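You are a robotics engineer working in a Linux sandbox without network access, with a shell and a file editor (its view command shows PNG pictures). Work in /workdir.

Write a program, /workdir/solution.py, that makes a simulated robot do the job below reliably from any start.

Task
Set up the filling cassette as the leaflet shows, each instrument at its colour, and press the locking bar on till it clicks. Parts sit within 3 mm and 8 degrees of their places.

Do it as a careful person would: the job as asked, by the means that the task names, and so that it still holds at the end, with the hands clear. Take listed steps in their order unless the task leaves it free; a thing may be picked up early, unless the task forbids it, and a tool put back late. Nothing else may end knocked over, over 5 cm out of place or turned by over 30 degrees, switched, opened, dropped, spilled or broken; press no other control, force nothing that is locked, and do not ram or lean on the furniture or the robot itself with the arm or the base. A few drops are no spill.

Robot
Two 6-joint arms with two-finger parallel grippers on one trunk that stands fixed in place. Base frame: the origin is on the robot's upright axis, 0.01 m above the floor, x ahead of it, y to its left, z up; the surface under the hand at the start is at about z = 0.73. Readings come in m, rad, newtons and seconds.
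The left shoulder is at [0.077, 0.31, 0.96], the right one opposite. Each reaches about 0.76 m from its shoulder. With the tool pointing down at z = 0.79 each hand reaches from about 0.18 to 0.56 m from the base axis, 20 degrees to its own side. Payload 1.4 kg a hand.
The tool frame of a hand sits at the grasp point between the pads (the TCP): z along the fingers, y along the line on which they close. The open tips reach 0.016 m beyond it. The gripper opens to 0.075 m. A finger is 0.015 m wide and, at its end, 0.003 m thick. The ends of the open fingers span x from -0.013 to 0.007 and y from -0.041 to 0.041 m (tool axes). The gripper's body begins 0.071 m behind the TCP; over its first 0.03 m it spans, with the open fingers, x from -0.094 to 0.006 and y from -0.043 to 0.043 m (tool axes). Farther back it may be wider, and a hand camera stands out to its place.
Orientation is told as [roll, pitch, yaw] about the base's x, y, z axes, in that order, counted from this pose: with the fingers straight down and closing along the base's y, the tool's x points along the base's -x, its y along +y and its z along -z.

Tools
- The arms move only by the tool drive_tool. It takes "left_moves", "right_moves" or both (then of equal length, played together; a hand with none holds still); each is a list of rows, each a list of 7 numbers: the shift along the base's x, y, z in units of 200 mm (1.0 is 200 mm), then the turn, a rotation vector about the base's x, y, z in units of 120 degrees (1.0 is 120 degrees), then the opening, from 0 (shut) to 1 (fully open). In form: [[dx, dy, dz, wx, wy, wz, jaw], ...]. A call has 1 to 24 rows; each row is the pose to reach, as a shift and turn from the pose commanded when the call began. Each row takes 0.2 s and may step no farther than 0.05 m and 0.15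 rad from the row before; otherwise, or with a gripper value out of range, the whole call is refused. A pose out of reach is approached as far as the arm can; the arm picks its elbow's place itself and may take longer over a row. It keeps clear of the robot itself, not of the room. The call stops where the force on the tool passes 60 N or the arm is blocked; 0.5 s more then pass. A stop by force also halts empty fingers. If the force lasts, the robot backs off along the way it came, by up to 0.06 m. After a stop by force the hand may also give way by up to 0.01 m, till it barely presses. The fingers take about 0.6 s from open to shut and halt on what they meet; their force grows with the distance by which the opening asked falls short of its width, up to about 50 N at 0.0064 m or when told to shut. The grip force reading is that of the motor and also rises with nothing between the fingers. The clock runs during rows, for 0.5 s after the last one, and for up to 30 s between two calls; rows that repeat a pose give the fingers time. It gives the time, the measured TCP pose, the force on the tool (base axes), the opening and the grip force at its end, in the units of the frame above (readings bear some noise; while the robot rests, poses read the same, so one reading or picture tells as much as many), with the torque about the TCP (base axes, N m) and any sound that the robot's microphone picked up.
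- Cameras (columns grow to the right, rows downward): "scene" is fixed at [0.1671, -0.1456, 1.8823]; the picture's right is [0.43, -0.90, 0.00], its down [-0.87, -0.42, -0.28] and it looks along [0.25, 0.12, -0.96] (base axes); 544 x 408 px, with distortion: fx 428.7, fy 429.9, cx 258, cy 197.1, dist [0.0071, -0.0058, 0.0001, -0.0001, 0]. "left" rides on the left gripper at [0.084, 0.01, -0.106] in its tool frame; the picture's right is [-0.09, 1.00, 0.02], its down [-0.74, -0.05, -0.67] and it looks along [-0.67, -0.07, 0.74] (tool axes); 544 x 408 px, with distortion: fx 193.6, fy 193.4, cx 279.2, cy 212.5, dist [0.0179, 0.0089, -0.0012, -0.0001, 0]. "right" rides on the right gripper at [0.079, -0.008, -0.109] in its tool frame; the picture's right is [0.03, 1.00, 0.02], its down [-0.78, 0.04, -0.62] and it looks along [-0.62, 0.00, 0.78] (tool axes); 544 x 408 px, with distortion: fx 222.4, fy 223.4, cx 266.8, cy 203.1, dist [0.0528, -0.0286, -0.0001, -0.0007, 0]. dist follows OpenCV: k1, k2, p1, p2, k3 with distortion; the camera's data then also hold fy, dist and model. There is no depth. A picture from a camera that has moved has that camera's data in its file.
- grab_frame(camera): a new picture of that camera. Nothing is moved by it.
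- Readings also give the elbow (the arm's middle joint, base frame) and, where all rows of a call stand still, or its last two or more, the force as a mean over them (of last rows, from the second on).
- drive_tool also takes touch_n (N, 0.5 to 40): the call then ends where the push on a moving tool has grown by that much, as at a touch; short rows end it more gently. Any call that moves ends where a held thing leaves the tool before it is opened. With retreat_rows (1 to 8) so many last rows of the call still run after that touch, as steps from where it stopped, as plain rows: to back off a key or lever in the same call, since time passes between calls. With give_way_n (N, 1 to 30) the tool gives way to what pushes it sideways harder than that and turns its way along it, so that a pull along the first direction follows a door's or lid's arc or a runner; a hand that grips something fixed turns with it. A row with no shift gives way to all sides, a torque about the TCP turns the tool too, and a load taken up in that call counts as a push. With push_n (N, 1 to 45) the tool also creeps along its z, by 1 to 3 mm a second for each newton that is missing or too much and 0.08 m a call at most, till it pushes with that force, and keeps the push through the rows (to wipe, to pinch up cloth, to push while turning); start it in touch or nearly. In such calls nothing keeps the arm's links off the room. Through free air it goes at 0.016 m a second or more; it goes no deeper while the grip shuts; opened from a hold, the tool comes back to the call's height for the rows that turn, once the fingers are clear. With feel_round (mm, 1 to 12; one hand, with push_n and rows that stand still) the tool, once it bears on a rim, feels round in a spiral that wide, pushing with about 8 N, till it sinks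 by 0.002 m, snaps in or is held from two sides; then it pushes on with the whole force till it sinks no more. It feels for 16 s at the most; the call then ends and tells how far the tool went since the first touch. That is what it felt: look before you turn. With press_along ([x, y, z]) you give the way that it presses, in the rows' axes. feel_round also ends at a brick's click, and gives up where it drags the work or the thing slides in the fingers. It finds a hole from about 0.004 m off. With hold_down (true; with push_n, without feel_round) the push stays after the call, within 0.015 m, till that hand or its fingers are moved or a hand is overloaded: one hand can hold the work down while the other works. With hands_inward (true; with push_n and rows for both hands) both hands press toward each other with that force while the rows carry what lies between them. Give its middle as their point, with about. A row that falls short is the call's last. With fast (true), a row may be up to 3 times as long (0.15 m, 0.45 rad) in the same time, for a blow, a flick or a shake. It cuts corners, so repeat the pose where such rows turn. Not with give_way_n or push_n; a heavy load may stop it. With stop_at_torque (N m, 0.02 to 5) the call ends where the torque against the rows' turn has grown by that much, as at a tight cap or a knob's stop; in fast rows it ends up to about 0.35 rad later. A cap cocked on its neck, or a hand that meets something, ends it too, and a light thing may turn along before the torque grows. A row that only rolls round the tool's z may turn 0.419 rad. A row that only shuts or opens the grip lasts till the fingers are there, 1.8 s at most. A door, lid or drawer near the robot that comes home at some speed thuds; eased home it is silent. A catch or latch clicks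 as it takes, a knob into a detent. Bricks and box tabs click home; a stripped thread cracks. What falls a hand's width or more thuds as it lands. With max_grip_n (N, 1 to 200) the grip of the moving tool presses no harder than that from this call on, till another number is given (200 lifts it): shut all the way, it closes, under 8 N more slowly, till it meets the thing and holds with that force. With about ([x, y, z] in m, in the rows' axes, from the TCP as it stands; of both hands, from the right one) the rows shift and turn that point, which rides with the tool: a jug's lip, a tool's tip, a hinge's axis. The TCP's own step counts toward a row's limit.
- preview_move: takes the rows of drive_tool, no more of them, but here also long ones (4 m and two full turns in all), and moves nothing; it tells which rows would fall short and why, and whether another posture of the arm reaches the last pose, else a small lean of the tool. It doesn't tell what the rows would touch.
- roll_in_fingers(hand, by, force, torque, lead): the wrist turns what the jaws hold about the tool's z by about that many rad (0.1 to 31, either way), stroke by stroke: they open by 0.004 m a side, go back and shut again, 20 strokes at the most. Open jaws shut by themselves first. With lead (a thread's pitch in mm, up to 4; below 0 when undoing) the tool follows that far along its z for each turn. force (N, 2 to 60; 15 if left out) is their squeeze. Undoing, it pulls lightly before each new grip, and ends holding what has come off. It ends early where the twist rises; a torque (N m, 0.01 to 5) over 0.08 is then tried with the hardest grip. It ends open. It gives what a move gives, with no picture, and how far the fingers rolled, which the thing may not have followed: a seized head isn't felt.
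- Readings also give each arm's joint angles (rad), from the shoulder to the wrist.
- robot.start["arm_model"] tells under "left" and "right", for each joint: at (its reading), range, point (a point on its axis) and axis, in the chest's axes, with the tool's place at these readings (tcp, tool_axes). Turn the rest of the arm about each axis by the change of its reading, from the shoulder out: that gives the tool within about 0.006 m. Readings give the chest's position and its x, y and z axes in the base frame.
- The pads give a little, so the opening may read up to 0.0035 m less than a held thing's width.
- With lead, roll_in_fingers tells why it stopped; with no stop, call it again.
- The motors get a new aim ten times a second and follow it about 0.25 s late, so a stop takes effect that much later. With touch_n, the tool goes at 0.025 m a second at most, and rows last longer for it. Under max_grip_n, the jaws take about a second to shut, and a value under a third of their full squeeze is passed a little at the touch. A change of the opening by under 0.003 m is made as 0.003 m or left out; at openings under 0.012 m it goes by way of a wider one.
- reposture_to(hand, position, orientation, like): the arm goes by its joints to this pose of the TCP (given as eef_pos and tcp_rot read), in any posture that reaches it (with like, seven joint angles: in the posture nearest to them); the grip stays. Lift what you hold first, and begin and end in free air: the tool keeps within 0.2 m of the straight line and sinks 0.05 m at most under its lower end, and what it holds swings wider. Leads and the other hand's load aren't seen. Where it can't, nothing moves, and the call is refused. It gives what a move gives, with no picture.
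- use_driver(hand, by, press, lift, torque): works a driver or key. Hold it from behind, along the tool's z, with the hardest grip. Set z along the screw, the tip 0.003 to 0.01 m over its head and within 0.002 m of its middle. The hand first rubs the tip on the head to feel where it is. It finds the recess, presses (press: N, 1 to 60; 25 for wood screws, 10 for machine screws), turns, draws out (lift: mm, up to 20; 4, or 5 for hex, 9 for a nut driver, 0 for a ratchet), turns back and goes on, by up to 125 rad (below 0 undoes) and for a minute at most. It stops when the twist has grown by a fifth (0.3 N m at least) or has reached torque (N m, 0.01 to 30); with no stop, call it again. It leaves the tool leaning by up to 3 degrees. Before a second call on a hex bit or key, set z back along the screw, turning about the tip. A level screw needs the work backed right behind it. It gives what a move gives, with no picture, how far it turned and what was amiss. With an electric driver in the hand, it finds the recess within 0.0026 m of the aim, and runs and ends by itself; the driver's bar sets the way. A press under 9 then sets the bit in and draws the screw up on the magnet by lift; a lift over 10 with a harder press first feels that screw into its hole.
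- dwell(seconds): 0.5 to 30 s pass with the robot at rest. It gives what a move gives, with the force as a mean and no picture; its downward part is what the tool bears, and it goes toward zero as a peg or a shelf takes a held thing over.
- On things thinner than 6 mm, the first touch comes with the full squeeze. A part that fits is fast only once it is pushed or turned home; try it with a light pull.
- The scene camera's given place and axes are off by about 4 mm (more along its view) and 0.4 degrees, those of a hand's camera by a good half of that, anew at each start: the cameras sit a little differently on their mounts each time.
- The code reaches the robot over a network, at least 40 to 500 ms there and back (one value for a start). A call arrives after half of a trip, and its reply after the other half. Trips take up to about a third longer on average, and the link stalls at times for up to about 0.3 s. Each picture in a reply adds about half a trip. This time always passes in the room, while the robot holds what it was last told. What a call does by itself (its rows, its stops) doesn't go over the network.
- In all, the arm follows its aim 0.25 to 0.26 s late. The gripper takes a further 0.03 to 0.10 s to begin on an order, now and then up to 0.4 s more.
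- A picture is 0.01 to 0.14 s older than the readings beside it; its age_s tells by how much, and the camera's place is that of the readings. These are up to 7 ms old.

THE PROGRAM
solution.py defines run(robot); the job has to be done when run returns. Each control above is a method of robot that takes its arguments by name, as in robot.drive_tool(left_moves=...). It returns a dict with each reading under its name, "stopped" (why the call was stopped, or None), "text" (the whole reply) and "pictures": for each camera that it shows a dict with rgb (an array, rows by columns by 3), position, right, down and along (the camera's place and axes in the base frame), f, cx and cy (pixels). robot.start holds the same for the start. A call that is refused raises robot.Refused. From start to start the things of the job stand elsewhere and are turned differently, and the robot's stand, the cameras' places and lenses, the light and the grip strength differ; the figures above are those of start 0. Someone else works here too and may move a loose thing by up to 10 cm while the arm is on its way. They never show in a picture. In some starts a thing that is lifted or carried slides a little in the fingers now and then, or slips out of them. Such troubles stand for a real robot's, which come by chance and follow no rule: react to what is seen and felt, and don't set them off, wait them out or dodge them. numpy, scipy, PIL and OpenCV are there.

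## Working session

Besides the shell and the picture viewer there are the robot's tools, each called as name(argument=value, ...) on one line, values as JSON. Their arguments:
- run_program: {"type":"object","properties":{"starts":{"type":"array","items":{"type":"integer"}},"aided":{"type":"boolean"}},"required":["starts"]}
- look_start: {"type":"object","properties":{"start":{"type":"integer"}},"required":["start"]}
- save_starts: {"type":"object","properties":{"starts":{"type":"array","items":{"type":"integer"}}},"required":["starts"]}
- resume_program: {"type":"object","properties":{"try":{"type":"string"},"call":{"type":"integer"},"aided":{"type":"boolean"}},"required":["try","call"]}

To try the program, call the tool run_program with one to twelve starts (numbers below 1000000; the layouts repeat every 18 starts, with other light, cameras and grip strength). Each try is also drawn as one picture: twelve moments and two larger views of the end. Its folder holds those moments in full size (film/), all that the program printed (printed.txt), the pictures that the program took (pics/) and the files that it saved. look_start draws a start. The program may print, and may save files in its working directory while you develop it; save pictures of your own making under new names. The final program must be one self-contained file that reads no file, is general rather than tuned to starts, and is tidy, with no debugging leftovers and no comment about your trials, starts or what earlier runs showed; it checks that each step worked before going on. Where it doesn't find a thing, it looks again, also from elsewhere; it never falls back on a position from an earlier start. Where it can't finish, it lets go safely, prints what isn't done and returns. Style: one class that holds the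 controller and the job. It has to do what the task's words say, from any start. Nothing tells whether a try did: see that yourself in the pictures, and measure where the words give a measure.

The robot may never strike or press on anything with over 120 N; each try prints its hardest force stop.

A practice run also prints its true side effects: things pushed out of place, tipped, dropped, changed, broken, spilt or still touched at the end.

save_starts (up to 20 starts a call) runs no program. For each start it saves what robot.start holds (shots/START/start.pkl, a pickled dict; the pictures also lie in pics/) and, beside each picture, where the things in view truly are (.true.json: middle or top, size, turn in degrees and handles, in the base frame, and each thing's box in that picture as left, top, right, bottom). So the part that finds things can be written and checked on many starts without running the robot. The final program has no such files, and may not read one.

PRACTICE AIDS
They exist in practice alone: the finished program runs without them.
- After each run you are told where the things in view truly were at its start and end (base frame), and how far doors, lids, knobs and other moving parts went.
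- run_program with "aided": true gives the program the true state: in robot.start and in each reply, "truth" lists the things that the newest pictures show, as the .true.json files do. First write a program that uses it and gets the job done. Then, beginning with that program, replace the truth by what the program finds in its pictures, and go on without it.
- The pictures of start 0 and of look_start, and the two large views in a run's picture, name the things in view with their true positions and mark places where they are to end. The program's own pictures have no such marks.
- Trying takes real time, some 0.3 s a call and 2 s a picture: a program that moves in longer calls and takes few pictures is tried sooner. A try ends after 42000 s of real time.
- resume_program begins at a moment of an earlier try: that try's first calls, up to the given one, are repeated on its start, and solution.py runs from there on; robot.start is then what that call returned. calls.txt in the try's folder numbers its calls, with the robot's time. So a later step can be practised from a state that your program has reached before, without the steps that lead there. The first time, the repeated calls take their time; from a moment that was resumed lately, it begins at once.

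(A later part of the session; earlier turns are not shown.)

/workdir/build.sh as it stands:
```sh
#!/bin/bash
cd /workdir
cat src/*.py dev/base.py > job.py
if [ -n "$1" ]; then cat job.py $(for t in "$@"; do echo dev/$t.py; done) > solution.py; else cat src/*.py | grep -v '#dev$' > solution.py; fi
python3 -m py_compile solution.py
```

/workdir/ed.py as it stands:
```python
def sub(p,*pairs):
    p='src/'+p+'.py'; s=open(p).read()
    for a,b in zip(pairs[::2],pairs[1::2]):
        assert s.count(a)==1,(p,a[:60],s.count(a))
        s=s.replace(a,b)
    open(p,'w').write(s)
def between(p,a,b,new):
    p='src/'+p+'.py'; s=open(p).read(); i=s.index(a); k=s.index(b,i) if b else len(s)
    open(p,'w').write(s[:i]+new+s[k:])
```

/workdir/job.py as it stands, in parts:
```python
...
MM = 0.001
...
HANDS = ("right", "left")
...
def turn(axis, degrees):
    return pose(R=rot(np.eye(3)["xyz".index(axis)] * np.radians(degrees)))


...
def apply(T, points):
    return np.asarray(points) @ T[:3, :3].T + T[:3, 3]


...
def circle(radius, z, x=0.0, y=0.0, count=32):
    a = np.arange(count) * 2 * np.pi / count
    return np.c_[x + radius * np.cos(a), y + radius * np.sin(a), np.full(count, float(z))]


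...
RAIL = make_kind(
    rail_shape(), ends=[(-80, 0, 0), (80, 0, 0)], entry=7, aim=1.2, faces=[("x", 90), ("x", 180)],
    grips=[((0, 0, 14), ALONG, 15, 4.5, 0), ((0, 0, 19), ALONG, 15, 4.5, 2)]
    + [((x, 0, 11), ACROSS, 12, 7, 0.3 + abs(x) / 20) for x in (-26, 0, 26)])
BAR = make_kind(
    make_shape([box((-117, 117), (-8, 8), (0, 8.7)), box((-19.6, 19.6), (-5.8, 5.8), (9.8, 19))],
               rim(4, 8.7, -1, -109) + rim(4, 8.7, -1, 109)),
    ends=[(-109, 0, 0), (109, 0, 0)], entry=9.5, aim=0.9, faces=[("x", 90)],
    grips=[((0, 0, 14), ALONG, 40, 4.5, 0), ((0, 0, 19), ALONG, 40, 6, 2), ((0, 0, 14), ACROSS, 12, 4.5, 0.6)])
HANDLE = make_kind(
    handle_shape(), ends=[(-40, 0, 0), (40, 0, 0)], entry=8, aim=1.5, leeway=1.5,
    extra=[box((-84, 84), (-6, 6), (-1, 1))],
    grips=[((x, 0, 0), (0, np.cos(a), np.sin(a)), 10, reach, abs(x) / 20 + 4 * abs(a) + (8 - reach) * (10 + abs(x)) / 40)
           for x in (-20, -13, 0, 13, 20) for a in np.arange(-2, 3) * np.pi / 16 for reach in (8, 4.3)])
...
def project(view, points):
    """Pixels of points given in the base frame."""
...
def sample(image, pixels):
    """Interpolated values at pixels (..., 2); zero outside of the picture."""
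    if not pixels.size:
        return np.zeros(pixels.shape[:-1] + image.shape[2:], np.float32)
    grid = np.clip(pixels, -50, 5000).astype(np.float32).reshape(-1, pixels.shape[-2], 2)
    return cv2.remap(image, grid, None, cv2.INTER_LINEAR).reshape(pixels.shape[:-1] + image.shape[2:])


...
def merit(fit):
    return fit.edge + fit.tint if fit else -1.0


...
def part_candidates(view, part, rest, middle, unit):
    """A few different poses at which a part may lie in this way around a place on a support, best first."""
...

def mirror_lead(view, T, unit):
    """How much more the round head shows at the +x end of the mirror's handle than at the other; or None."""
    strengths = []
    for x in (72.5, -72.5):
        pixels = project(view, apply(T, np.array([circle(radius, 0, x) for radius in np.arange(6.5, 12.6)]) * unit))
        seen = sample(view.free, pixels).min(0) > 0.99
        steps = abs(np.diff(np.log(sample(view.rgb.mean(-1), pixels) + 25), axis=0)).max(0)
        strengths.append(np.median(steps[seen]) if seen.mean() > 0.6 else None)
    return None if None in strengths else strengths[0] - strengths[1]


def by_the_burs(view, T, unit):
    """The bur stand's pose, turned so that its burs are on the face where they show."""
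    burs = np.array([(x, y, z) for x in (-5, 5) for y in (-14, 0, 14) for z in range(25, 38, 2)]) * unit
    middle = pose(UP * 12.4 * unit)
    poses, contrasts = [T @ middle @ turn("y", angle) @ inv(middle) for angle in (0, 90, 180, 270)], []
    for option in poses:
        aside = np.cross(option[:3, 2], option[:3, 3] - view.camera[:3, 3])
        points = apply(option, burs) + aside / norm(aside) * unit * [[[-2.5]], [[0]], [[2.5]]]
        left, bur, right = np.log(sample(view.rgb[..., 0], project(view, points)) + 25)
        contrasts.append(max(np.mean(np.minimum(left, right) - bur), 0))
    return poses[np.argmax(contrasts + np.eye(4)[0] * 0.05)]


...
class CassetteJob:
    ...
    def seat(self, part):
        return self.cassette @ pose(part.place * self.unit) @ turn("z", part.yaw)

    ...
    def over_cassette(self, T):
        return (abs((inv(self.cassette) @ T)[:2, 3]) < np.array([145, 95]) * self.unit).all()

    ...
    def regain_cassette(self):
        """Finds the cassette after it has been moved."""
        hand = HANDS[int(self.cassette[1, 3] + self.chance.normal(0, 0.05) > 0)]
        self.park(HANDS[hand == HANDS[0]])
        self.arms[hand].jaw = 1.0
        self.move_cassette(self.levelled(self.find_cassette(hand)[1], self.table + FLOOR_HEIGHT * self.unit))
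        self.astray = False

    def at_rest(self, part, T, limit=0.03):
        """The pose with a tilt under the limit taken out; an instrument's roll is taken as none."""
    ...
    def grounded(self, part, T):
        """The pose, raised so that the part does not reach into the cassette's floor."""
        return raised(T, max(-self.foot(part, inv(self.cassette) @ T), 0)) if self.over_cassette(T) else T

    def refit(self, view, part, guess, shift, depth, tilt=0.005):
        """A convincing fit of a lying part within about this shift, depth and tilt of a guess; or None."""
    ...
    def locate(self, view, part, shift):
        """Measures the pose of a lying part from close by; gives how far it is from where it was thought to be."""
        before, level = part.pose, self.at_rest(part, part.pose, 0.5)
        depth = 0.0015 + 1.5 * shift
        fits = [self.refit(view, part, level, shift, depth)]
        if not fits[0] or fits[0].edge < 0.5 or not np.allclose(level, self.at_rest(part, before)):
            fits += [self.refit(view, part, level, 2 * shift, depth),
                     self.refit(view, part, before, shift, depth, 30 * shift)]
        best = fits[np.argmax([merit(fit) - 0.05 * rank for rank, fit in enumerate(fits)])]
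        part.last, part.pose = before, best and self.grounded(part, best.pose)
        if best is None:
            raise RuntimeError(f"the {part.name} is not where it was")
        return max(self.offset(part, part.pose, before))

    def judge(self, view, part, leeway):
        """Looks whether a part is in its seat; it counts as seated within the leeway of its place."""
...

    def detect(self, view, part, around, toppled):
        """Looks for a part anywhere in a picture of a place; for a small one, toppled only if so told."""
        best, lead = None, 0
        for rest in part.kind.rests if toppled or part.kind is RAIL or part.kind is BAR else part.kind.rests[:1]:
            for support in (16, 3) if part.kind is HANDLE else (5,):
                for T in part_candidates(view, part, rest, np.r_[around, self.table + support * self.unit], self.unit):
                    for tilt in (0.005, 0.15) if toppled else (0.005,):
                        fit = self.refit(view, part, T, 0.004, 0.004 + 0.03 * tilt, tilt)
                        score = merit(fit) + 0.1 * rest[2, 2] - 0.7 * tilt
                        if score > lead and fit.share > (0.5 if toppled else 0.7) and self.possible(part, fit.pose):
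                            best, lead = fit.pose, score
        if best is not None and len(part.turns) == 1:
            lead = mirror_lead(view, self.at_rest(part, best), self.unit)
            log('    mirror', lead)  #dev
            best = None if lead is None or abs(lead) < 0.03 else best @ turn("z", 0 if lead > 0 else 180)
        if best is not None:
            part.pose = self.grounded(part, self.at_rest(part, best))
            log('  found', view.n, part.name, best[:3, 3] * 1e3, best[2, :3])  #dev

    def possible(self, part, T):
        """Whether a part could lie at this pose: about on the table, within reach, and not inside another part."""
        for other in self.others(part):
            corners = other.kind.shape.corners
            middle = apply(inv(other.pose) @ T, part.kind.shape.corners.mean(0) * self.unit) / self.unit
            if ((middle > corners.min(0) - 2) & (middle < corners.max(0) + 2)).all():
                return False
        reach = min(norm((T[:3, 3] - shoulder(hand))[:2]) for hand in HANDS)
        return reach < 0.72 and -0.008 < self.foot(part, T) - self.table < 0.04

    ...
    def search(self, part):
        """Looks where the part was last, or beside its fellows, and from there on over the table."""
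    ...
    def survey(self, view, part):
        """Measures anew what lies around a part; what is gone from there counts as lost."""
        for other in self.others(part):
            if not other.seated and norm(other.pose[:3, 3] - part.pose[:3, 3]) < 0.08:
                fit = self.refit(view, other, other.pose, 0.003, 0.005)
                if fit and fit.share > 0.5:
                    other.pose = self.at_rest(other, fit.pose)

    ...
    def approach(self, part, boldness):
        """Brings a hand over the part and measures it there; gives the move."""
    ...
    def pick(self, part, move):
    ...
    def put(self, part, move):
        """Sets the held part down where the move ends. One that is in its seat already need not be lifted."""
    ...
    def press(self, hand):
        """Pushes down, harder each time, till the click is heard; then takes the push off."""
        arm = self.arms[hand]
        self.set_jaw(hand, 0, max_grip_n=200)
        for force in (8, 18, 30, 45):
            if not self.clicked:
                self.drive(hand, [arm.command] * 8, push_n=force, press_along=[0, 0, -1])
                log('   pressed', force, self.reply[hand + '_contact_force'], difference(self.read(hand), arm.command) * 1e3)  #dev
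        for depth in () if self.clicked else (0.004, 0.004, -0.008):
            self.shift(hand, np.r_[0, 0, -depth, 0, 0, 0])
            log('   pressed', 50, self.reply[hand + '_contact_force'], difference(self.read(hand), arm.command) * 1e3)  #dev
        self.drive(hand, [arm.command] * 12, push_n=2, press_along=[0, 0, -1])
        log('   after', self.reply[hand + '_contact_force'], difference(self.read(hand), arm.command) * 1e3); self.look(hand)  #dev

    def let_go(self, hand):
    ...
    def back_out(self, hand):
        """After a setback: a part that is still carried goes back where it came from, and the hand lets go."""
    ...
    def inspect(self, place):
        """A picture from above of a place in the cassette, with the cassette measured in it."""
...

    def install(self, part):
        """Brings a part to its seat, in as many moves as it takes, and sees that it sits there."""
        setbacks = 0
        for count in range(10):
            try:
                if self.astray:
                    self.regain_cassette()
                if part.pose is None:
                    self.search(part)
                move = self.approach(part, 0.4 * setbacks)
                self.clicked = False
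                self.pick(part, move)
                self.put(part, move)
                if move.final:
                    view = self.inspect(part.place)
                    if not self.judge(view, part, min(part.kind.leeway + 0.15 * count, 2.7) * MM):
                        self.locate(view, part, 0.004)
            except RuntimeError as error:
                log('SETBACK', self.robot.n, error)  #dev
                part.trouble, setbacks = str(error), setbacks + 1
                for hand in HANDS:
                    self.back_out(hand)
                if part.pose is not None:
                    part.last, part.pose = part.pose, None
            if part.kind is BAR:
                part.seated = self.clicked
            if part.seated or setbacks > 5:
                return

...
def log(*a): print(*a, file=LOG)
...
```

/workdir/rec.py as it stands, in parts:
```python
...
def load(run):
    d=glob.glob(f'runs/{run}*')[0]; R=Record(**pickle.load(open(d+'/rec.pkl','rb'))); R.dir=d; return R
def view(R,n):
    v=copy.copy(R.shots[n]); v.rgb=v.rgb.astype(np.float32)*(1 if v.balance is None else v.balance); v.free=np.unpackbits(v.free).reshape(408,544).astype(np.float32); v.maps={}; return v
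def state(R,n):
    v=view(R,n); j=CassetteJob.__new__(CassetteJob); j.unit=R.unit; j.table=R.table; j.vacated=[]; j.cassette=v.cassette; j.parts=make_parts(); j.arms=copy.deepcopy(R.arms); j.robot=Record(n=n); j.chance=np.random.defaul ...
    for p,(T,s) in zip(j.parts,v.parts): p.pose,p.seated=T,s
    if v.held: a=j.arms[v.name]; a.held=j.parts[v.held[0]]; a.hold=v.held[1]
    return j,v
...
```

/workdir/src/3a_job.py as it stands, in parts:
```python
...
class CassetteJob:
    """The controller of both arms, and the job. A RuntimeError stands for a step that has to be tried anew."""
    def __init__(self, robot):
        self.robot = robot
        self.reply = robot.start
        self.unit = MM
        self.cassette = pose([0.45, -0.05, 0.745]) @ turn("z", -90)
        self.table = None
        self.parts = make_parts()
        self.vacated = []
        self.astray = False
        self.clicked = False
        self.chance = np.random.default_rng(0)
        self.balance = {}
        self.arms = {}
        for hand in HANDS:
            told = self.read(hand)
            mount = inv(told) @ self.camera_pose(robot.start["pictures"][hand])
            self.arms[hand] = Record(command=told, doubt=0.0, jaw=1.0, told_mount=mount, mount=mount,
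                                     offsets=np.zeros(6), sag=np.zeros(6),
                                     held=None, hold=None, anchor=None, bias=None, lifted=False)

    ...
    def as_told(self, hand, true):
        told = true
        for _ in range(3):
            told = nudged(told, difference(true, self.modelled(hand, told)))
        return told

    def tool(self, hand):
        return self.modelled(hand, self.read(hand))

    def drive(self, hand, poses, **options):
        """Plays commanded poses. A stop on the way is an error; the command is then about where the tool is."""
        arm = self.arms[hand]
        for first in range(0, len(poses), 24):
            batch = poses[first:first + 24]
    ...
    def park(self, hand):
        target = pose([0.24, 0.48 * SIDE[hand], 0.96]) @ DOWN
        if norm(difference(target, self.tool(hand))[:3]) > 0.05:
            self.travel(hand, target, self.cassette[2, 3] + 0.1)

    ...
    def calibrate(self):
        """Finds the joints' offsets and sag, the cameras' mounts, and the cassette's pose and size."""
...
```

View /workdir/v/a.png

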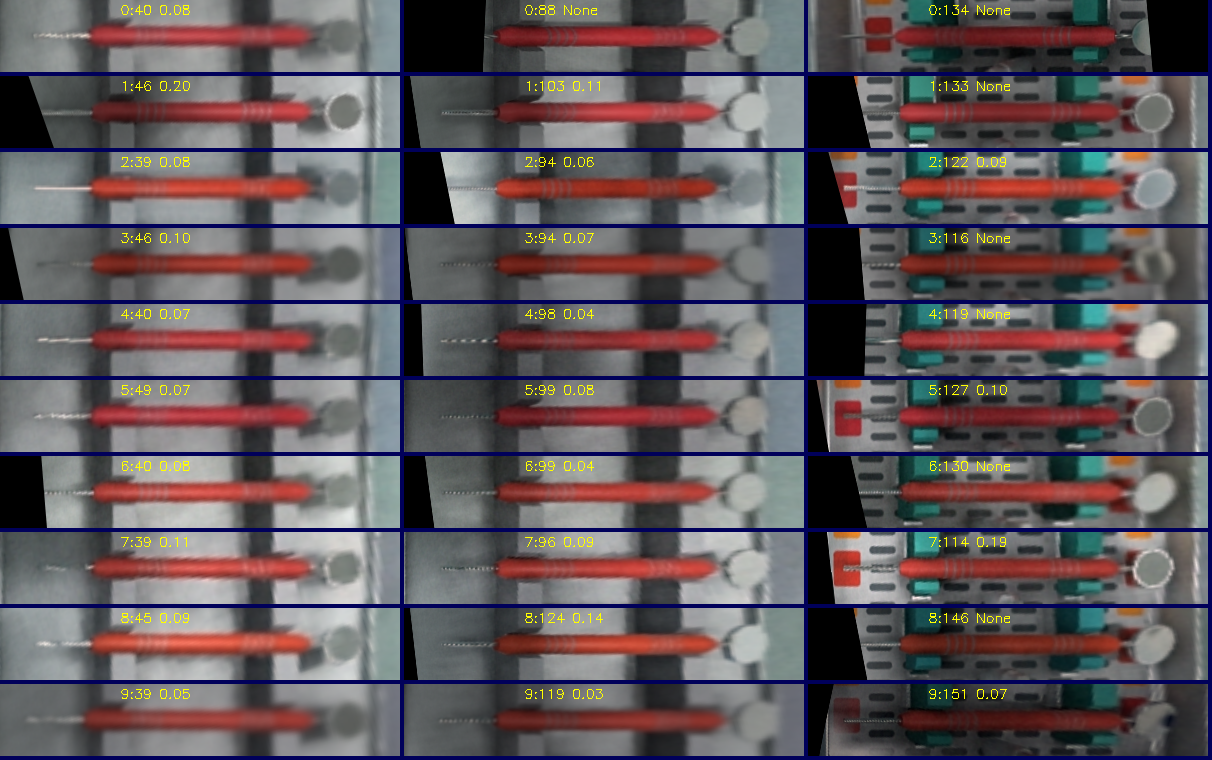

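```bash
cd /workdir && cat > e20.py <<'E'
from rec import *
import re
def lead2(view,T,unit,k):
    s=[]
    for x in (72.5,-72.5):
        pixels=project(view,apply(T,np.array([circle(r,0,x) for r in np.arange(.5,12.6)])*unit))
        seen=sample(view.free,pixels).min(0)>.99
        steps=abs(np.diff(np.log(sample(view.rgb.mean(-1),pixels)+25),axis=0))[:,seen]
        if seen.mean()<.6: return None
        s.append(np.median(steps[6:].max(0))-k*np.median(steps[:6].max(0)))
    return s[0]-s[1]
for d in sorted(glob.glob('runs/012*')):
    R=load(d[5:]); A={0:[],1:[]}
    for n in sorted(R.shots)[::2]:
        w=R.shots[n]
        if w.name=='scene' or w.parts[2][0] is None or (w.held and w.held[0]==2): continue
        j,v=state(R,n); p=j.parts[2]; inside=j.over_cassette(p.pose)
        T=j.seat(p) if inside else p.pose
        if len(A[int(inside)])>12 or mirror_lead(v,j.at_rest(p,T),R.unit) is None: continue
        f=j.refit(v,p,T,.003,.003)
        if not f or f.share<.7: continue
        r=[lead2(v,j.at_rest(p,f.pose),R.unit,k) for k in (0,.5,1)]
        if None not in r: A[int(inside)].append(r)
    print(d[-1],*[(len(a),(np.min(a,0)*100).round(),(np.median(a,0)*100).round()) for a in A.values() if a],flush=True)
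E
python3 e20.py 2>&1 | sed 's/array//g'
```

```text
0 (13, ([12.,  7.,  2.], dtype=float32), ([29., 31., 39.], dtype=float32))
1 (1, ([11., 18., 25.], dtype=float32), ([11., 18., 25.], dtype=float32)) (2, ([ 1., 14., 24.], dtype=float32), ([ 7., 16., 25.], dtype=float32))
2 (9, ([-17.,  -4.,   4.], dtype=float32), ([ 2.,  8., 14.], dtype=float32))
3 (10, ([-8., -5., -3.], dtype=float32), ([ 5., 11., 17.], dtype=float32))
4 (9, ([-32.,  -8.,   2.], dtype=float32), ([-13.,  -2.,  15.], dtype=float32))
5 (1, ([ 8., 16., 25.], dtype=float32), ([ 8., 16., 25.], dtype=float32)) (10, ([-13.,   0.,  13.], dtype=float32), ([11., 20., 30.], dtype=float32))
6 (2, ([3., 6., 9.], dtype=float32), ([ 7., 14., 21.], dtype=float32)) (5, ([-26.,  -9.,   7.], dtype=float32), ([-6.,  2.,  9.], dtype=float32))
7 (2, ([ 3.,  8., 12.], dtype=float32), ([ 8., 13., 17.], dtype=float32)) (13, ([-27.,  -9.,  -1.], dtype=float32), ([-0., 10., 21.], dtype=float32))
8 (1, ([14., 23., 31.], dtype=float32), ([14., 23., 31.], dtype=float32)) (2, ([-31., -15.,   2.], dtype=float32), ([-18.,  -3.,  12.], dtype=float32))
9 (2, ([3., 5., 7.], dtype=float32), ([ 3.,  6., 10.], dtype=float32)) (13, ([-24., -13.,  -2.], dtype=float32), ([-11.,   0.,  11.], dtype=float32))
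```

```bash
cd /workdir && python3 - <<'E'
from ed import *
between('2b_parts','def mirror_lead','def by_the_burs','''def mirror_lead(view, T, unit):
    """How much more a round, plain head shows at the +x end of the mirror's handle than at the other."""
    strengths = []
    for x in (72.5, -72.5):
        pixels = project(view, apply(T, np.array([circle(radius, 0, x) for radius in np.arange(0.5, 13)]) * unit))
        seen = sample(view.free, pixels).min(0) > 0.99
        if seen.mean() < 0.6:
            return 0.0
        steps = abs(np.diff(np.log(sample(view.rgb.mean(-1), pixels) + 25), axis=0))[:, seen]
        strengths.append(np.median(steps[6:].max(0)) - 1.2 * np.median(steps[:6].max(0)))
    return strengths[0] - strengths[1]


''')
between('3b_job','    def detect(','    def possible','''    def detect(self, view, part, around, toppled):
        """Looks for a part anywhere in a picture of a place; for a small one, toppled only if so told."""
        best, lead = None, 0.55
        for rest in part.kind.rests if toppled or part.kind is RAIL or part.kind is BAR else part.kind.rests[:1]:
            for support in (16, 3) if part.kind is HANDLE else (5,):
                for T in part_candidates(view, part, rest, np.r_[around, self.table + support * self.unit], self.unit):
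                    for tilt in (0.005, 0.15) if toppled else (0.005,):
                        fit = self.refit(view, part, T, 0.004, 0.004 + 0.03 * tilt, tilt)
                        score = merit(fit) + (0.1 if rest[2, 2] > 0.9 else -0.1) - 0.7 * tilt
                        if score > lead and fit.share > (0.5 if toppled else 0.7) and self.possible(part, fit.pose):
                            best, lead = self.grounded(part, self.at_rest(part, fit.pose)), score
        if best is not None and len(part.turns) == 1:
            lead = mirror_lead(view, best, self.unit) + (0 if part.last is None else 0.06 * best[:3, 0] @ part.last[:3, 0])
            log('    mirror', lead)  #dev
            best = None if abs(lead) < 0.04 else best @ turn("z", 0 if lead > 0 else 180)
        part.pose = best
        if best is not None: log('  found', view.n, part.name, best[:3, 3] * 1e3, best[2, :3])  #dev

''')
sub('3b_job','''        part.last, part.pose = before, best and self.grounded(part, best.pose)
        if best is None:
            raise RuntimeError(f"the {part.name} is not where it was")
''','''        if best is None:
            part.last, part.pose = before if part.last is None else part.last, None
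            raise RuntimeError(f"the {part.name} is not where it was")
        part.last = part.pose = self.grounded(part, best.pose)
''','"""Measures anew what lies around a part; what is gone from there counts as lost."""','"""Measures anew what lies around a part."""')
sub('3c_job','''        self.drive(hand, [arm.command] * 12, push_n=2, press_along=[0, 0, -1])
''','''        self.drive(hand, [arm.command] * 12, push_n=2, press_along=[0, 0, -1])
        arm.doubt = 1.0
''')
between('3c_job','    def install(',None,'''    def attempt(self, part, boldness, leeway):
        """One move of a part toward its seat, and a look at how it sits."""
        if self.astray:
            self.regain_cassette()
        if part.pose is None:
            self.search(part)
        move = self.approach(part, boldness)
        self.clicked = False
        self.pick(part, move)
        self.put(part, move)
        part.last = part.pose
        if move.final:
            view = self.inspect(part.place)
            if not self.judge(view, part, leeway):
                self.locate(view, part, 0.004)

    def install(self, part):
        """Brings a part to its seat, in as many moves as it takes."""
        setbacks = []
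        for count in range(12):
            try:
                self.attempt(part, 0.4 * len(setbacks), min(part.kind.leeway + 0.15 * count, 2.7) * MM)
            except RuntimeError as error:
                log('SETBACK', self.robot.n, error)  #dev
                setbacks.append(str(error))
                for hand in HANDS:
                    self.back_out(hand)
                if part.pose is not None:
                    part.last, part.pose = part.pose, None
            if part.kind is BAR:
                part.seated = self.clicked
            if part.seated:
                return
            if len(setbacks) > 6:
                break
        raise RuntimeError(setbacks[-1] if setbacks else f"the {part.name} does not come to sit in its place")

    def review(self):
        """Looks over the whole cassette: is each part still in its seat?"""
        spots = np.array([-76, 28, 110])
        for x in spots:
            if self.astray:
                self.regain_cassette()
            view = self.inspect([x, 0])
            for part in self.parts:
                if part.seated and x == spots[abs(spots - part.place[0]).argmin()]:
                    self.judge(view, part, 2.8 * MM)

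    def assemble(self):
        """The leaflet's steps. The bar goes on only when all else is seen in its seat."""
        *contents, bar = self.parts
        self.calibrate()
        for part in self.parts:
            with suppress(RuntimeError):
                if part.pose is None:
                    self.search(part)
        for count in range(4):
            for part in contents:
                if not part.seated:
                    self.install(part)
            with suppress(RuntimeError):
                if count < 3:
                    self.review()
                if all(part.seated for part in contents):
                    break
        self.install(bar)

    def run(self):
        try:
            self.assemble()
            print("The cassette is set up, and the locking bar has clicked.")
        except (RuntimeError, self.robot.Refused) as error:
            print(f"Stopped: {error}. Not done: {', '.join(part.name for part in self.parts if not part.seated)}.")
        for hand in HANDS:
            with suppress(RuntimeError, self.robot.Refused):
                self.back_out(hand)
                self.park(hand)


def run(robot):
    CassetteJob(robot).run()
''')
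E
./build.sh full && grep -n "trouble" src/*.py
```

```text
src/1b_shapes.py:168:                   turns=kind.turns[:1] if colour == "red" else kind.turns, seated=False, trouble=None)
src/3a_job.py:60:            trouble = self.reply["stopped"] or "out of reach" in self.reply["text"] and "a pose is out of reach"
src/3a_job.py:61:            arm.command, arm.doubt = (self.read(hand), 1.0) if trouble else (batch[-1], arm.doubt)
src/3a_job.py:65:            if trouble:
src/3a_job.py:66:                raise RuntimeError(trouble)
```

```bash
cd /workdir && python3 - <<'E'
from ed import *
sub('1b_shapes',', seated=False, trouble=None)',', seated=False)')
sub('3a_job','self.table = None','self.table = 0.74')
between('3c_job','    def install(','    def review','''    def install(self, part):
        """Brings a part to its seat, in as many moves as it takes."""
        count, setbacks = 0, []
        while not part.seated:
            if count > 11 or len(setbacks) > 6:
                raise RuntimeError(setbacks[-1] if setbacks else f"the {part.name} does not come to sit in its place")
            try:
                self.attempt(part, 0.4 * len(setbacks), min(part.kind.leeway + 0.15 * count, 2.7) * MM)
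            except RuntimeError as error:
                log('SETBACK', self.robot.n, error)  #dev
                setbacks.append(str(error))
                for hand in HANDS:
                    self.back_out(hand)
                if part.pose is not None:
                    part.last, part.pose = part.pose, None
            if part.kind is BAR:
                part.seated = self.clicked
            count += 1

''')
between('3c_job','        for count in range(4):\n            for part in contents','    def run(self)','''        for _ in range(3):
            for part in contents:
                self.install(part)
            with suppress(RuntimeError):
                self.review()
                if all(part.seated for part in contents):
                    break
        for part in self.parts:
            self.install(part)

''')
sub('3c_job','        *contents, bar = self.parts\n','        contents = self.parts[:-1]\n')
E
./build.sh full
```

```text
(no output)
```

run_program(starts=[10,11,12,13,14,15,16,17,18,23], aided=true)

```text
start 10: the program ran to its end; ended at 1246 s after 653 calls; force stops 0; side effects: none; picture: runs/013_start10/film.png
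truly, at the start (base frame, m): filling cassette middle [0.506, -0.07, 0.756], turned 155.0 degrees; silicone rail middle [0.428, -0.379, 0.754], turned 80.0 degrees; silicone rail middle [0.468, -0.395, 0.754], turned 83.0 degrees; red mirror middle [0.517, 0.193, 0.759], turned -87.0 degrees; orange explorer middle [0.512, 0.28, 0.759], turned -87.0 degrees; yellow pocket probe middle [0.521, 0.135, 0.759], turned -87.0 degrees; green excavator middle [0.509, 0.338, 0.759], turned -87.0 degrees; blue plugger middle [0.514, 0.251, 0.759], turned -87.0 degrees; purple burnisher middle [0.52, 0.164, 0.759], turned -87.0 degrees; white liner applicator middle [0.511, 0.308, 0.759], turned -87.0 degrees; black composite paddle middle [0.516, 0.221, 0.759], turned -87.0 degrees; red bur stand middle [0.571, -0.355, 0.763], turned -131.0 degrees; liner cup middle [0.569, -0.42, 0.758], turned 60.0 degrees; pellet holder middle [0.563, -0.521, 0.762], turned 31.0 degrees; locking bar middle [0.511, -0.407, 0.754], turned 87.0 degrees; cream fittings tray middle [0.495, -0.406, 0.744], turned -93.0 degrees
truly, at the end (base frame, m): filling cassette middle [0.506, -0.07, 0.756], turned 155.0 degrees; silicone rail middle [0.545, -0.044, 0.754], turned 155.0 degrees; silicone rail middle [0.511, -0.117, 0.754], turned 155.0 degrees; red mirror middle [0.61, -0.12, 0.759], turned 155.0 degrees; orange explorer middle [0.586, -0.108, 0.759], turned 156.0 degrees; yellow pocket probe middle [0.562, -0.099, 0.759], turned -25.0 degrees; green excavator middle [0.539, -0.087, 0.759], turned 155.0 degrees; blue plugger middle [0.516, -0.077, 0.759], turned 155.0 degrees; purple burnisher middle [0.493, -0.065, 0.759], turned 155.0 degrees; white liner applicator middle [0.468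, -0.054, 0.759], turned 155.0 degrees; black composite paddle middle [0.445, -0.043, 0.759], turned 155.0 degrees; red bur stand middle [0.377, -0.071, 0.763], turned 155.0 degrees; liner cup middle [0.402, -0.019, 0.758], turned 79.0 degrees; pellet holder middle [0.426, 0.033, 0.762], turned 81.0 degrees; locking bar middle [0.528, -0.081, 0.775], turned 155.0 degrees; cream fittings tray middle [0.495, -0.406, 0.744], turned -93.0 degrees
The cassette is set up, and the locking bar has clicked.
real 1195 s, 653 calls, 201 pictures, not seated: []

start 11: the program ran to its end; ended at 1155 s after 1211 calls; force stops 0; side effects: none; picture: runs/013_start11/film.png
truly, at the start (base frame, m): filling cassette middle [0.479, -0.121, 0.749], turned 178.0 degrees; silicone rail middle [0.424, -0.468, 0.748], turned 92.0 degrees; silicone rail middle [0.478, -0.438, 0.748], turned 90.0 degrees; red mirror middle [0.495, 0.144, 0.752], turned -76.0 degrees; orange explorer middle [0.475, 0.226, 0.752], turned -76.0 degrees; yellow pocket probe middle [0.51, 0.09, 0.752], turned -76.0 degrees; green excavator middle [0.462, 0.28, 0.752], turned -76.0 degrees; blue plugger middle [0.482, 0.199, 0.752], turned -76.0 degrees; purple burnisher middle [0.503, 0.117, 0.752], turned -76.0 degrees; white liner applicator middle [0.469, 0.252, 0.752], turned -76.0 degrees; black composite paddle middle [0.489, 0.171, 0.752], turned -76.0 degrees; red bur stand middle [0.556, -0.377, 0.757], turned -91.0 degrees; liner cup middle [0.572, -0.449, 0.752], turned 16.0 degrees; pellet holder middle [0.552, -0.531, 0.755], turned 173.0 degrees; locking bar middle [0.51, -0.464, 0.748], turned 89.0 degrees; cream fittings tray middle [0.498, -0.454, 0.738],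 turned -94.0 degrees
truly, at the end (base frame, m): filling cassette middle [0.48, -0.121, 0.749], turned 178.0 degrees; silicone rail middle [0.578, -0.1, 0.76], turned 174.0 degrees; silicone rail middle [0.501, -0.161, 0.748], turned 178.0 degrees; red mirror middle [0.515, 0.149, 0.752], turned -77.0 degrees; orange explorer middle [0.475, 0.227, 0.752], turned -76.0 degrees; yellow pocket probe middle [0.509, 0.091, 0.752], turned -76.0 degrees; green excavator middle [0.462, 0.281, 0.752], turned -76.0 degrees; blue plugger middle [0.482, 0.2, 0.752], turned -76.0 degrees; purple burnisher middle [0.503, 0.118, 0.752], turned -76.0 degrees; white liner applicator middle [0.468, 0.254, 0.752], turned -76.0 degrees; black composite paddle middle [0.489, 0.172, 0.752], turned -76.0 degrees; red bur stand middle [0.556, -0.377, 0.757], turned -91.0 degrees; liner cup middle [0.572, -0.449, 0.752], turned 16.0 degrees; pellet holder middle [0.552, -0.531, 0.755], turned 173.0 degrees; locking bar middle [0.51, -0.464, 0.748], turned 89.0 degrees; cream fittings tray middle [0.498, -0.454, 0.738], turned -94.0 degrees
Stopped: the red instrument does not go in. Not done: red instrument, orange instrument, yellow instrument, green instrument, blue instrument, purple instrument, white instrument, black instrument, pellet holder, liner cup, bur stand, locking bar.
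real 1570 s, 1211 calls, 265 pictures, not seated: ['red instrument', 'orange instrument', 'yellow instrument', 'green instrument', 'blue instrument', 'purple instrument', 'white instrument', 'black instrument', 'pellet holder', 'liner cup', 'bur stand', 'locking bar']

start 12: the program ran to its end; ended at 1393 s after 1040 calls; force stops 0; side effects: none; picture: runs/013_start12/film.png
truly, at the start (base frame, m): filling cassette middle [0.524, -0.045, 0.758], turned 11.0 degrees; silicone rail middle [0.473, -0.393, 0.757], turned -81.0 degrees; silicone rail middle [0.524, -0.37, 0.757], turned 84.0 degrees; red mirror middle [0.511, 0.163, 0.761], turned -95.0 degrees; orange explorer middle [0.518, 0.244, 0.761], turned -95.0 degrees; yellow pocket probe middle [0.507, 0.11, 0.761], turned -95.0 degrees; green excavator middle [0.522, 0.296, 0.761], turned -95.0 degrees; blue plugger middle [0.516, 0.217, 0.761], turned -95.0 degrees; purple burnisher middle [0.509, 0.137, 0.761], turned -95.0 degrees; white liner applicator middle [0.52, 0.27, 0.761], turned -95.0 degrees; black composite paddle middle [0.514, 0.19, 0.761], turned -95.0 degrees; red bur stand middle [0.613, -0.296, 0.765], turned -54.0 degrees; liner cup middle [0.62, -0.412, 0.761], turned -109.0 degrees; pellet holder middle [0.593, -0.477, 0.764], turned -145.0 degrees; locking bar middle [0.56, -0.371, 0.757], turned 87.0 degrees; cream fittings tray middle [0.546, -0.383, 0.747], turned -93.0 degrees
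truly, at the end (base frame, m): filling cassette middle [0.53, -0.044, 0.758], turned 12.0 degrees; silicone rail middle [0.516, -0.085, 0.756], turned -167.0 degrees; silicone rail middle [0.5, -0.013, 0.756], turned -168.0 degrees; red mirror middle [0.426, -0.067, 0.761], turned 12.0 degrees; orange explorer middle [0.449, -0.063, 0.761], turned -168.0 degrees; yellow pocket probe middle [0.473, -0.057, 0.761], turned -168.0 degrees; green excavator middle [0.496, -0.051, 0.761], turned -168.0 degrees; blue plugger middle [0.52, -0.046, 0.761], turned -168.0 degrees; purple burnisher middle [0.543, -0.041, 0.761], turned -168.0 degrees; white liner applicator middle [0.566, -0.036, 0.761], turned -168.0 degrees; black composite paddle middle [0.59, -0.032, 0.761], turned -168.0 degrees; red bur stand middle [0.613, -0.296, 0.765], turned -54.0 degrees; liner cup middle [0.62, -0.412, 0.761], turned -109.0 degrees; pellet holder middle [0.648, -0.075, 0.763], turned -49.0 degrees; locking bar middle [0.56, -0.371, 0.757], turned 87.0 degrees; cream fittings tray middle [0.546, -0.383, 0.747], turned -93.0 degrees
Stopped: the pellet holder is not where it was. Not done: pellet holder, liner cup, bur stand, locking bar.
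real 1610 s, 1040 calls, 299 pictures, not seated: ['pellet holder', 'liner cup', 'bur stand', 'locking bar']

start 13: the program ran to its end; ended at 1157 s after 723 calls; force stops 0; side effects: none; picture: runs/013_start13/film.png
truly, at the start (base frame, m): filling cassette middle [0.456, -0.171, 0.75], turned -96.0 degrees; silicone rail middle [0.369, -0.463, 0.748], turned 81.0 degrees; silicone rail middle [0.42, -0.495, 0.748], turned 93.0 degrees; red mirror middle [0.459, 0.107, 0.753], turned -89.0 degrees; orange explorer middle [0.457, 0.195, 0.753], turned -89.0 degrees; yellow pocket probe middle [0.461, 0.049, 0.753], turned -89.0 degrees; green excavator middle [0.456, 0.253, 0.753], turned -89.0 degrees; blue plugger middle [0.458, 0.166, 0.753], turned -89.0 degrees; purple burnisher middle [0.46, 0.078, 0.753], turned -89.0 degrees; white liner applicator middle [0.456, 0.224, 0.753], turned -89.0 degrees; black composite paddle middle [0.459, 0.136, 0.753], turned -89.0 degrees; red bur stand middle [0.503, -0.401, 0.757], turned 92.0 degrees; liner cup middle [0.533, -0.474, 0.752], turned -78.0 degrees; pellet holder middle [0.51, -0.536, 0.756], turned -170.0 degrees; locking bar middle [0.469, -0.476, 0.748], turned 97.0 degrees; cream fittings tray middle [0.442, -0.482, 0.738], turned -89.0 degrees
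truly, at the end (base frame, m): filling cassette middle [0.456, -0.171, 0.75], turned -96.0 degrees; silicone rail middle [0.418, -0.142, 0.748], turned 84.0 degrees; silicone rail middle [0.499, -0.151, 0.748], turned 84.0 degrees; red mirror middle [0.469, -0.055, 0.753], turned -97.0 degrees; orange explorer middle [0.468, -0.082, 0.753], turned -97.0 degrees; yellow pocket probe middle [0.465, -0.108, 0.753], turned -97.0 degrees; green excavator middle [0.459, -0.134, 0.753], turned -96.0 degrees; blue plugger middle [0.458, -0.159, 0.753], turned -96.0 degrees; purple burnisher middle [0.454, -0.186, 0.753], turned -96.0 degrees; white liner applicator middle [0.454, -0.212, 0.753], turned -97.0 degrees; black composite paddle middle [0.45, -0.238, 0.753], turned -96.0 degrees; red bur stand middle [0.499, -0.295, 0.757], turned -96.0 degrees; liner cup middle [0.441, -0.288, 0.752], turned -14.0 degrees; pellet holder middle [0.383, -0.281, 0.756], turned -97.0 degrees; locking bar middle [0.459, -0.147, 0.769], turned 84.0 degrees; cream fittings tray middle [0.442, -0.482, 0.738], turned -89.0 degrees
The cassette is set up, and the locking bar has clicked.
real 1272 s, 723 calls, 248 pictures, not seated: []

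start 14: the program ran to its end; ended at 783 s after 550 calls; force stops 0; side effects: none; picture: runs/013_start14/film.png
truly, at the start (base frame, m): filling cassette middle [0.439, -0.115, 0.754], turned -84.0 degrees; silicone rail middle [0.39, -0.447, 0.752], turned -102.0 degrees; silicone rail middle [0.43, -0.435, 0.752], turned 77.0 degrees; red mirror middle [0.412, 0.15, 0.757], turned -82.0 degrees; orange explorer middle [0.4, 0.238, 0.757], turned -82.0 degrees; yellow pocket probe middle [0.421, 0.092, 0.757], turned -82.0 degrees; green excavator middle [0.404, 0.209, 0.757], turned 98.0 degrees; blue plugger middle [0.392, 0.296, 0.757], turned 98.0 degrees; purple burnisher middle [0.416, 0.121, 0.757], turned -82.0 degrees; white liner applicator middle [0.408, 0.179, 0.757], turned -82.0 degrees; black composite paddle middle [0.396, 0.267, 0.757], turned -82.0 degrees; red bur stand middle [0.529, -0.378, 0.761], turned 101.0 degrees; liner cup middle [0.524, -0.444, 0.756], turned 173.0 degrees; pellet holder middle [0.501, -0.53, 0.76], turned 8.0 degrees; locking bar middle [0.469, -0.452, 0.752], turned 80.0 degrees; grey drying tray middle [0.406, 0.194, 0.749], turned -82.0 degrees
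truly, at the end (base frame, m): filling cassette middle [0.439, -0.114, 0.754], turned -84.0 degrees; silicone rail middle [0.477, -0.086, 0.752], turned -84.0 degrees; silicone rail middle [0.396, -0.095, 0.752], turned 96.0 degrees; red mirror middle [0.427, 0.002, 0.757], turned -84.0 degrees; orange explorer middle [0.431, -0.024, 0.757], turned -84.0 degrees; yellow pocket probe middle [0.433, -0.051, 0.757], turned -84.0 degrees; green excavator middle [0.435, -0.077, 0.757], turned 96.0 degrees; blue plugger middle [0.439, -0.104, 0.757], turned 96.0 degrees; purple burnisher middle [0.441, -0.13, 0.757], turned -84.0 degrees; white liner applicator middle [0.444, -0.156, 0.757], turned -84.0 degrees; black composite paddle middle [0.448, -0.182, 0.757], turned -84.0 degrees; red bur stand middle [0.508, -0.227, 0.761], turned -84.0 degrees; liner cup middle [0.449, -0.233, 0.756], turned -106.0 degrees; pellet holder middle [0.392, -0.239, 0.76], turned 89.0 degrees; locking bar middle [0.437, -0.09, 0.773], turned 96.0 degrees; cream fittings tray middle [0.453, -0.449, 0.741], turned -100.0 degrees
The cassette is set up, and the locking bar has clicked.
real 801 s, 550 calls, 166 pictures, not seated: []

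start 15: the program ran to its end; ended at 1245 s after 846 calls; force stops 0; side effects: none; picture: runs/013_start15/film.png
truly, at the start (base frame, m): filling cassette middle [0.448, -0.131, 0.76], turned -98.0 degrees; silicone rail middle [0.361, -0.411, 0.759], turned 86.0 degrees; silicone rail middle [0.396, -0.449, 0.759], turned 90.0 degrees; red mirror middle [0.481, 0.109, 0.763], turned -96.0 degrees; orange explorer middle [0.491, 0.194, 0.763], turned -96.0 degrees; yellow pocket probe middle [0.475, 0.052, 0.763], turned -96.0 degrees; green excavator middle [0.497, 0.251, 0.763], turned -96.0 degrees; blue plugger middle [0.488, 0.166, 0.763], turned -96.0 degrees; purple burnisher middle [0.478, 0.081, 0.763], turned -96.0 degrees; white liner applicator middle [0.494, 0.222, 0.763], turned -96.0 degrees; black composite paddle middle [0.484, 0.137, 0.763], turned -96.0 degrees; red bur stand middle [0.517, -0.388, 0.768], turned -65.0 degrees; liner cup middle [0.516, -0.45, 0.763], turned -172.0 degrees; pellet holder middle [0.499, -0.487, 0.766], turned -65.0 degrees; locking bar middle [0.449, -0.424, 0.759], turned 79.0 degrees; cream fittings tray middle [0.431, -0.438, 0.748], turned -100.0 degrees
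truly, at the end (base frame, m): filling cassette middle [0.448, -0.132, 0.76], turned -98.0 degrees; silicone rail middle [0.412, -0.102, 0.758], turned 82.0 degrees; silicone rail middle [0.491, -0.114, 0.758], turned 82.0 degrees; red mirror middle [0.464, -0.02, 0.763], turned -98.0 degrees; orange explorer middle [0.461, -0.045, 0.763], turned -98.0 degrees; yellow pocket probe middle [0.456, -0.07, 0.763], turned -98.0 degrees; green excavator middle [0.453, -0.095, 0.763], turned -98.0 degrees; blue plugger middle [0.449, -0.121, 0.763], turned -98.0 degrees; purple burnisher middle [0.445, -0.146, 0.763], turned -98.0 degrees; white liner applicator middle [0.443, -0.172, 0.763], turned -98.0 degrees; black composite paddle middle [0.44, -0.197, 0.763], turned -98.0 degrees; red bur stand middle [0.485, -0.254, 0.767], turned 82.0 degrees; liner cup middle [0.429, -0.245, 0.762], turned -106.0 degrees; pellet holder middle [0.373, -0.237, 0.766], turned 17.0 degrees; locking bar middle [0.452, -0.108, 0.779], turned 82.0 degrees; cream fittings tray middle [0.431, -0.438, 0.748], turned -100.0 degrees
The cassette is set up, and the locking bar has clicked.
real 1357 s, 846 calls, 277 pictures, not seated: []

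start 16: the program ran to its end; ended at 730 s after 533 calls; force stops 0; side effects: none; picture: runs/013_start16/film.png
truly, at the start (base frame, m): filling cassette middle [0.393, -0.106, 0.753], turned -88.0 degrees; silicone rail middle [0.305, -0.424, 0.751], turned 91.0 degrees; silicone rail middle [0.347, -0.399, 0.751], turned 93.0 degrees; red mirror middle [0.378, 0.154, 0.756], turned -91.0 degrees; orange explorer middle [0.382, 0.275, 0.756], turned 89.0 degrees; yellow pocket probe middle [0.377, 0.093, 0.756], turned -91.0 degrees; green excavator middle [0.382, 0.306, 0.756], turned -91.0 degrees; blue plugger middle [0.38, 0.215, 0.756], turned -91.0 degrees; purple burnisher middle [0.378, 0.123, 0.756], turned -91.0 degrees; white liner applicator middle [0.381, 0.246, 0.756], turned 89.0 degrees; black composite paddle middle [0.379, 0.184, 0.756], turned -91.0 degrees; red bur stand middle [0.441, -0.352, 0.76], turned 92.0 degrees; liner cup middle [0.458, -0.422, 0.755], turned -148.0 degrees; pellet holder middle [0.448, -0.476, 0.758], turned 180.0 degrees; locking bar middle [0.396, -0.433, 0.751], turned 94.0 degrees; grey drying tray middle [0.38, 0.199, 0.748], turned -91.0 degrees
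truly, at the end (base frame, m): filling cassette middle [0.393, -0.106, 0.753], turned -88.0 degrees; silicone rail middle [0.35, -0.082, 0.751], turned 92.0 degrees; silicone rail middle [0.435, -0.08, 0.751], turned 92.0 degrees; red mirror middle [0.387, 0.015, 0.756], turned -88.0 degrees; orange explorer middle [0.39, -0.012, 0.756], turned 92.0 degrees; yellow pocket probe middle [0.391, -0.039, 0.756], turned -88.0 degrees; green excavator middle [0.392, -0.067, 0.756], turned -88.0 degrees; blue plugger middle [0.394, -0.094, 0.756], turned -88.0 degrees; purple burnisher middle [0.393, -0.122, 0.756], turned -88.0 degrees; white liner applicator middle [0.394, -0.149, 0.756], turned 92.0 degrees; black composite paddle middle [0.396, -0.177, 0.756], turned -89.0 degrees; red bur stand middle [0.455, -0.227, 0.761], turned -87.0 degrees; liner cup middle [0.395, -0.23, 0.755], turned -71.0 degrees; pellet holder middle [0.334, -0.231, 0.759], turned -104.0 degrees; locking bar middle [0.392, -0.081, 0.773], turned 92.0 degrees; cream fittings tray middle [0.388, -0.42, 0.739], turned -87.0 degrees
The cassette is set up, and the locking bar has clicked.
real 777 s, 533 calls, 166 pictures, not seated: []

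start 17: the program ran to its end; ended at 834 s after 610 calls; force stops 0; side effects: none; picture: runs/013_start17/film.png
truly, at the start (base frame, m): filling cassette middle [0.468, -0.118, 0.768], turned -85.0 degrees; silicone rail middle [0.429, -0.41, 0.767], turned 102.0 degrees; silicone rail middle [0.478, -0.425, 0.767], turned 93.0 degrees; red mirror middle [0.449, 0.17, 0.772], turned -95.0 degrees; orange explorer middle [0.457, 0.258, 0.772], turned -95.0 degrees; yellow pocket probe middle [0.445, 0.109, 0.772], turned -95.0 degrees; green excavator middle [0.463, 0.319, 0.772], turned -95.0 degrees; blue plugger middle [0.455, 0.229, 0.772], turned -95.0 degrees; purple burnisher middle [0.46, 0.288, 0.772], turned 85.0 degrees; white liner applicator middle [0.447, 0.14, 0.772], turned 85.0 degrees; black composite paddle middle [0.452, 0.199, 0.772], turned -95.0 degrees; red bur stand middle [0.559, -0.34, 0.776], turned 87.0 degrees; liner cup middle [0.574, -0.389, 0.771], turned -20.0 degrees; pellet holder middle [0.56, -0.497, 0.774], turned -76.0 degrees; locking bar middle [0.509, -0.414, 0.767], turned 96.0 degrees; cream fittings tray middle [0.494, -0.415, 0.756], turned -84.0 degrees
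truly, at the end (base frame, m): filling cassette middle [0.469, -0.117, 0.768], turned -85.0 degrees; silicone rail middle [0.426, -0.095, 0.766], turned 95.0 degrees; silicone rail middle [0.509, -0.088, 0.766], turned 95.0 degrees; red mirror middle [0.459, 0.003, 0.771], turned -85.0 degrees; orange explorer middle [0.464, -0.025, 0.771], turned -85.0 degrees; yellow pocket probe middle [0.466, -0.052, 0.771], turned -85.0 degrees; green excavator middle [0.465, -0.078, 0.771], turned -85.0 degrees; blue plugger middle [0.468, -0.106, 0.771], turned -86.0 degrees; purple burnisher middle [0.471, -0.132, 0.771], turned 95.0 degrees; white liner applicator middle [0.472, -0.158, 0.771], turned 94.0 degrees; black composite paddle middle [0.475, -0.186, 0.771], turned -86.0 degrees; red bur stand middle [0.535, -0.233, 0.776], turned 94.0 degrees; liner cup middle [0.476, -0.237, 0.771], turned 48.0 degrees; pellet holder middle [0.417, -0.243, 0.774], turned 46.0 degrees; locking bar middle [0.467, -0.092, 0.788], turned 95.0 degrees; cream fittings tray middle [0.494, -0.415, 0.756], turned -84.0 degrees
The cassette is set up, and the locking bar has clicked.
real 927 s, 610 calls, 199 pictures, not seated: []

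start 18: the program ran to its end; ended at 1220 s after 850 calls; force stops 0; side effects: none; picture: runs/013_start18/film.png
truly, at the start (base frame, m): filling cassette middle [0.468, -0.162, 0.749], turned 98.0 degrees; silicone rail middle [0.468, -0.479, 0.747], turned 89.0 degrees; silicone rail middle [0.501, -0.474, 0.747], turned 93.0 degrees; red mirror middle [0.487, 0.116, 0.752], turned -84.0 degrees; orange explorer middle [0.478, 0.206, 0.752], turned -84.0 degrees; yellow pocket probe middle [0.494, 0.056, 0.752], turned -84.0 degrees; green excavator middle [0.471, 0.266, 0.752], turned -84.0 degrees; blue plugger middle [0.481, 0.176, 0.752], turned -84.0 degrees; purple burnisher middle [0.49, 0.086, 0.752], turned -84.0 degrees; white liner applicator middle [0.475, 0.235, 0.752], turned -84.0 degrees; black composite paddle middle [0.484, 0.145, 0.752], turned -84.0 degrees; red bur stand middle [0.608, -0.372, 0.756], turned 10.0 degrees; liner cup middle [0.587, -0.458, 0.751], turned -168.0 degrees; pellet holder middle [0.626, -0.559, 0.754], turned -9.0 degrees; locking bar middle [0.546, -0.482, 0.747], turned 99.0 degrees; cream fittings tray middle [0.531, -0.473, 0.736], turned -87.0 degrees
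truly, at the end (base frame, m): filling cassette middle [0.469, -0.164, 0.749], turned 97.0 degrees; silicone rail middle [0.514, -0.183, 0.747], turned 97.0 degrees; silicone rail middle [0.431, -0.194, 0.747], turned 97.0 degrees; red mirror middle [0.484, -0.282, 0.752], turned 98.0 degrees; orange explorer middle [0.481, -0.255, 0.752], turned -82.0 degrees; yellow pocket probe middle [0.478, -0.228, 0.752], turned -82.0 degrees; green excavator middle [0.473, -0.202, 0.752], turned -82.0 degrees; blue plugger middle [0.471, -0.175, 0.752], turned -82.0 degrees; purple burnisher middle [0.466, -0.148, 0.752], turned -82.0 degrees; white liner applicator middle [0.465, -0.121, 0.752], turned -82.0 degrees; black composite paddle middle [0.461, -0.094, 0.752], turned -82.0 degrees; red bur stand middle [0.397, -0.051, 0.756], turned 97.0 degrees; liner cup middle [0.457, -0.043, 0.751], turned -71.0 degrees; pellet holder middle [0.516, -0.035, 0.755], turned 67.0 degrees; locking bar middle [0.473, -0.188, 0.768], turned 97.0 degrees; cream fittings tray middle [0.531, -0.473, 0.736], turned -87.0 degrees
The cassette is set up, and the locking bar has clicked.
real 1255 s, 850 calls, 249 pictures, not seated: []

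start 23: the program ran to its end; ended at 810 s after 597 calls; force stops 0; side effects: none; picture: runs/013_start23/film.png
truly, at the start (base frame, m): filling cassette middle [0.414, 0.006, 0.761], turned -87.0 degrees; silicone rail middle [0.347, -0.31, 0.759], turned 95.0 degrees; silicone rail middle [0.394, -0.318, 0.759], turned -80.0 degrees; red mirror middle [0.45, 0.264, 0.765], turned -89.0 degrees; orange explorer middle [0.448, 0.354, 0.765], turned -89.0 degrees; yellow pocket probe middle [0.452, 0.204, 0.765], turned -89.0 degrees; green excavator middle [0.447, 0.413, 0.765], turned -89.0 degrees; blue plugger middle [0.451, 0.234, 0.765], turned -89.0 degrees; purple burnisher middle [0.449, 0.324, 0.765], turned -89.0 degrees; white liner applicator middle [0.448, 0.383, 0.765], turned -89.0 degrees; black composite paddle middle [0.45, 0.293, 0.765], turned -89.0 degrees; red bur stand middle [0.513, -0.244, 0.769], turned -58.0 degrees; liner cup middle [0.516, -0.322, 0.763], turned 93.0 degrees; pellet holder middle [0.534, -0.367, 0.767], turned 61.0 degrees; locking bar middle [0.465, -0.305, 0.757], turned 92.0 degrees; cream fittings tray middle [0.445, -0.309, 0.748], turned -84.0 degrees
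truly, at the end (base frame, m): filling cassette middle [0.414, 0.006, 0.761], turned -87.0 degrees; silicone rail middle [0.454, 0.033, 0.759], turned 93.0 degrees; silicone rail middle [0.371, 0.029, 0.759], turned -87.0 degrees; red mirror middle [0.408, 0.125, 0.764], turned -87.0 degrees; orange explorer middle [0.409, 0.099, 0.764], turned -87.0 degrees; yellow pocket probe middle [0.411, 0.072, 0.764], turned -87.0 degrees; green excavator middle [0.413, 0.044, 0.764], turned -87.0 degrees; blue plugger middle [0.414, 0.017, 0.764], turned -87.0 degrees; purple burnisher middle [0.415, -0.009, 0.764], turned -87.0 degrees; white liner applicator middle [0.417, -0.036, 0.764], turned -87.0 degrees; black composite paddle middle [0.418, -0.063, 0.764], turned -87.0 degrees; red bur stand middle [0.476, -0.111, 0.769], turned 93.0 degrees; liner cup middle [0.417, -0.115, 0.764], turned 155.0 degrees; pellet holder middle [0.358, -0.117, 0.767], turned 123.0 degrees; locking bar middle [0.412, 0.031, 0.781], turned 93.0 degrees; cream fittings tray middle [0.445, -0.309, 0.748], turned -84.0 degrees
The cassette is set up, and the locking bar has clicked.
real 889 s, 597 calls, 185 pictures, not seated: []
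```

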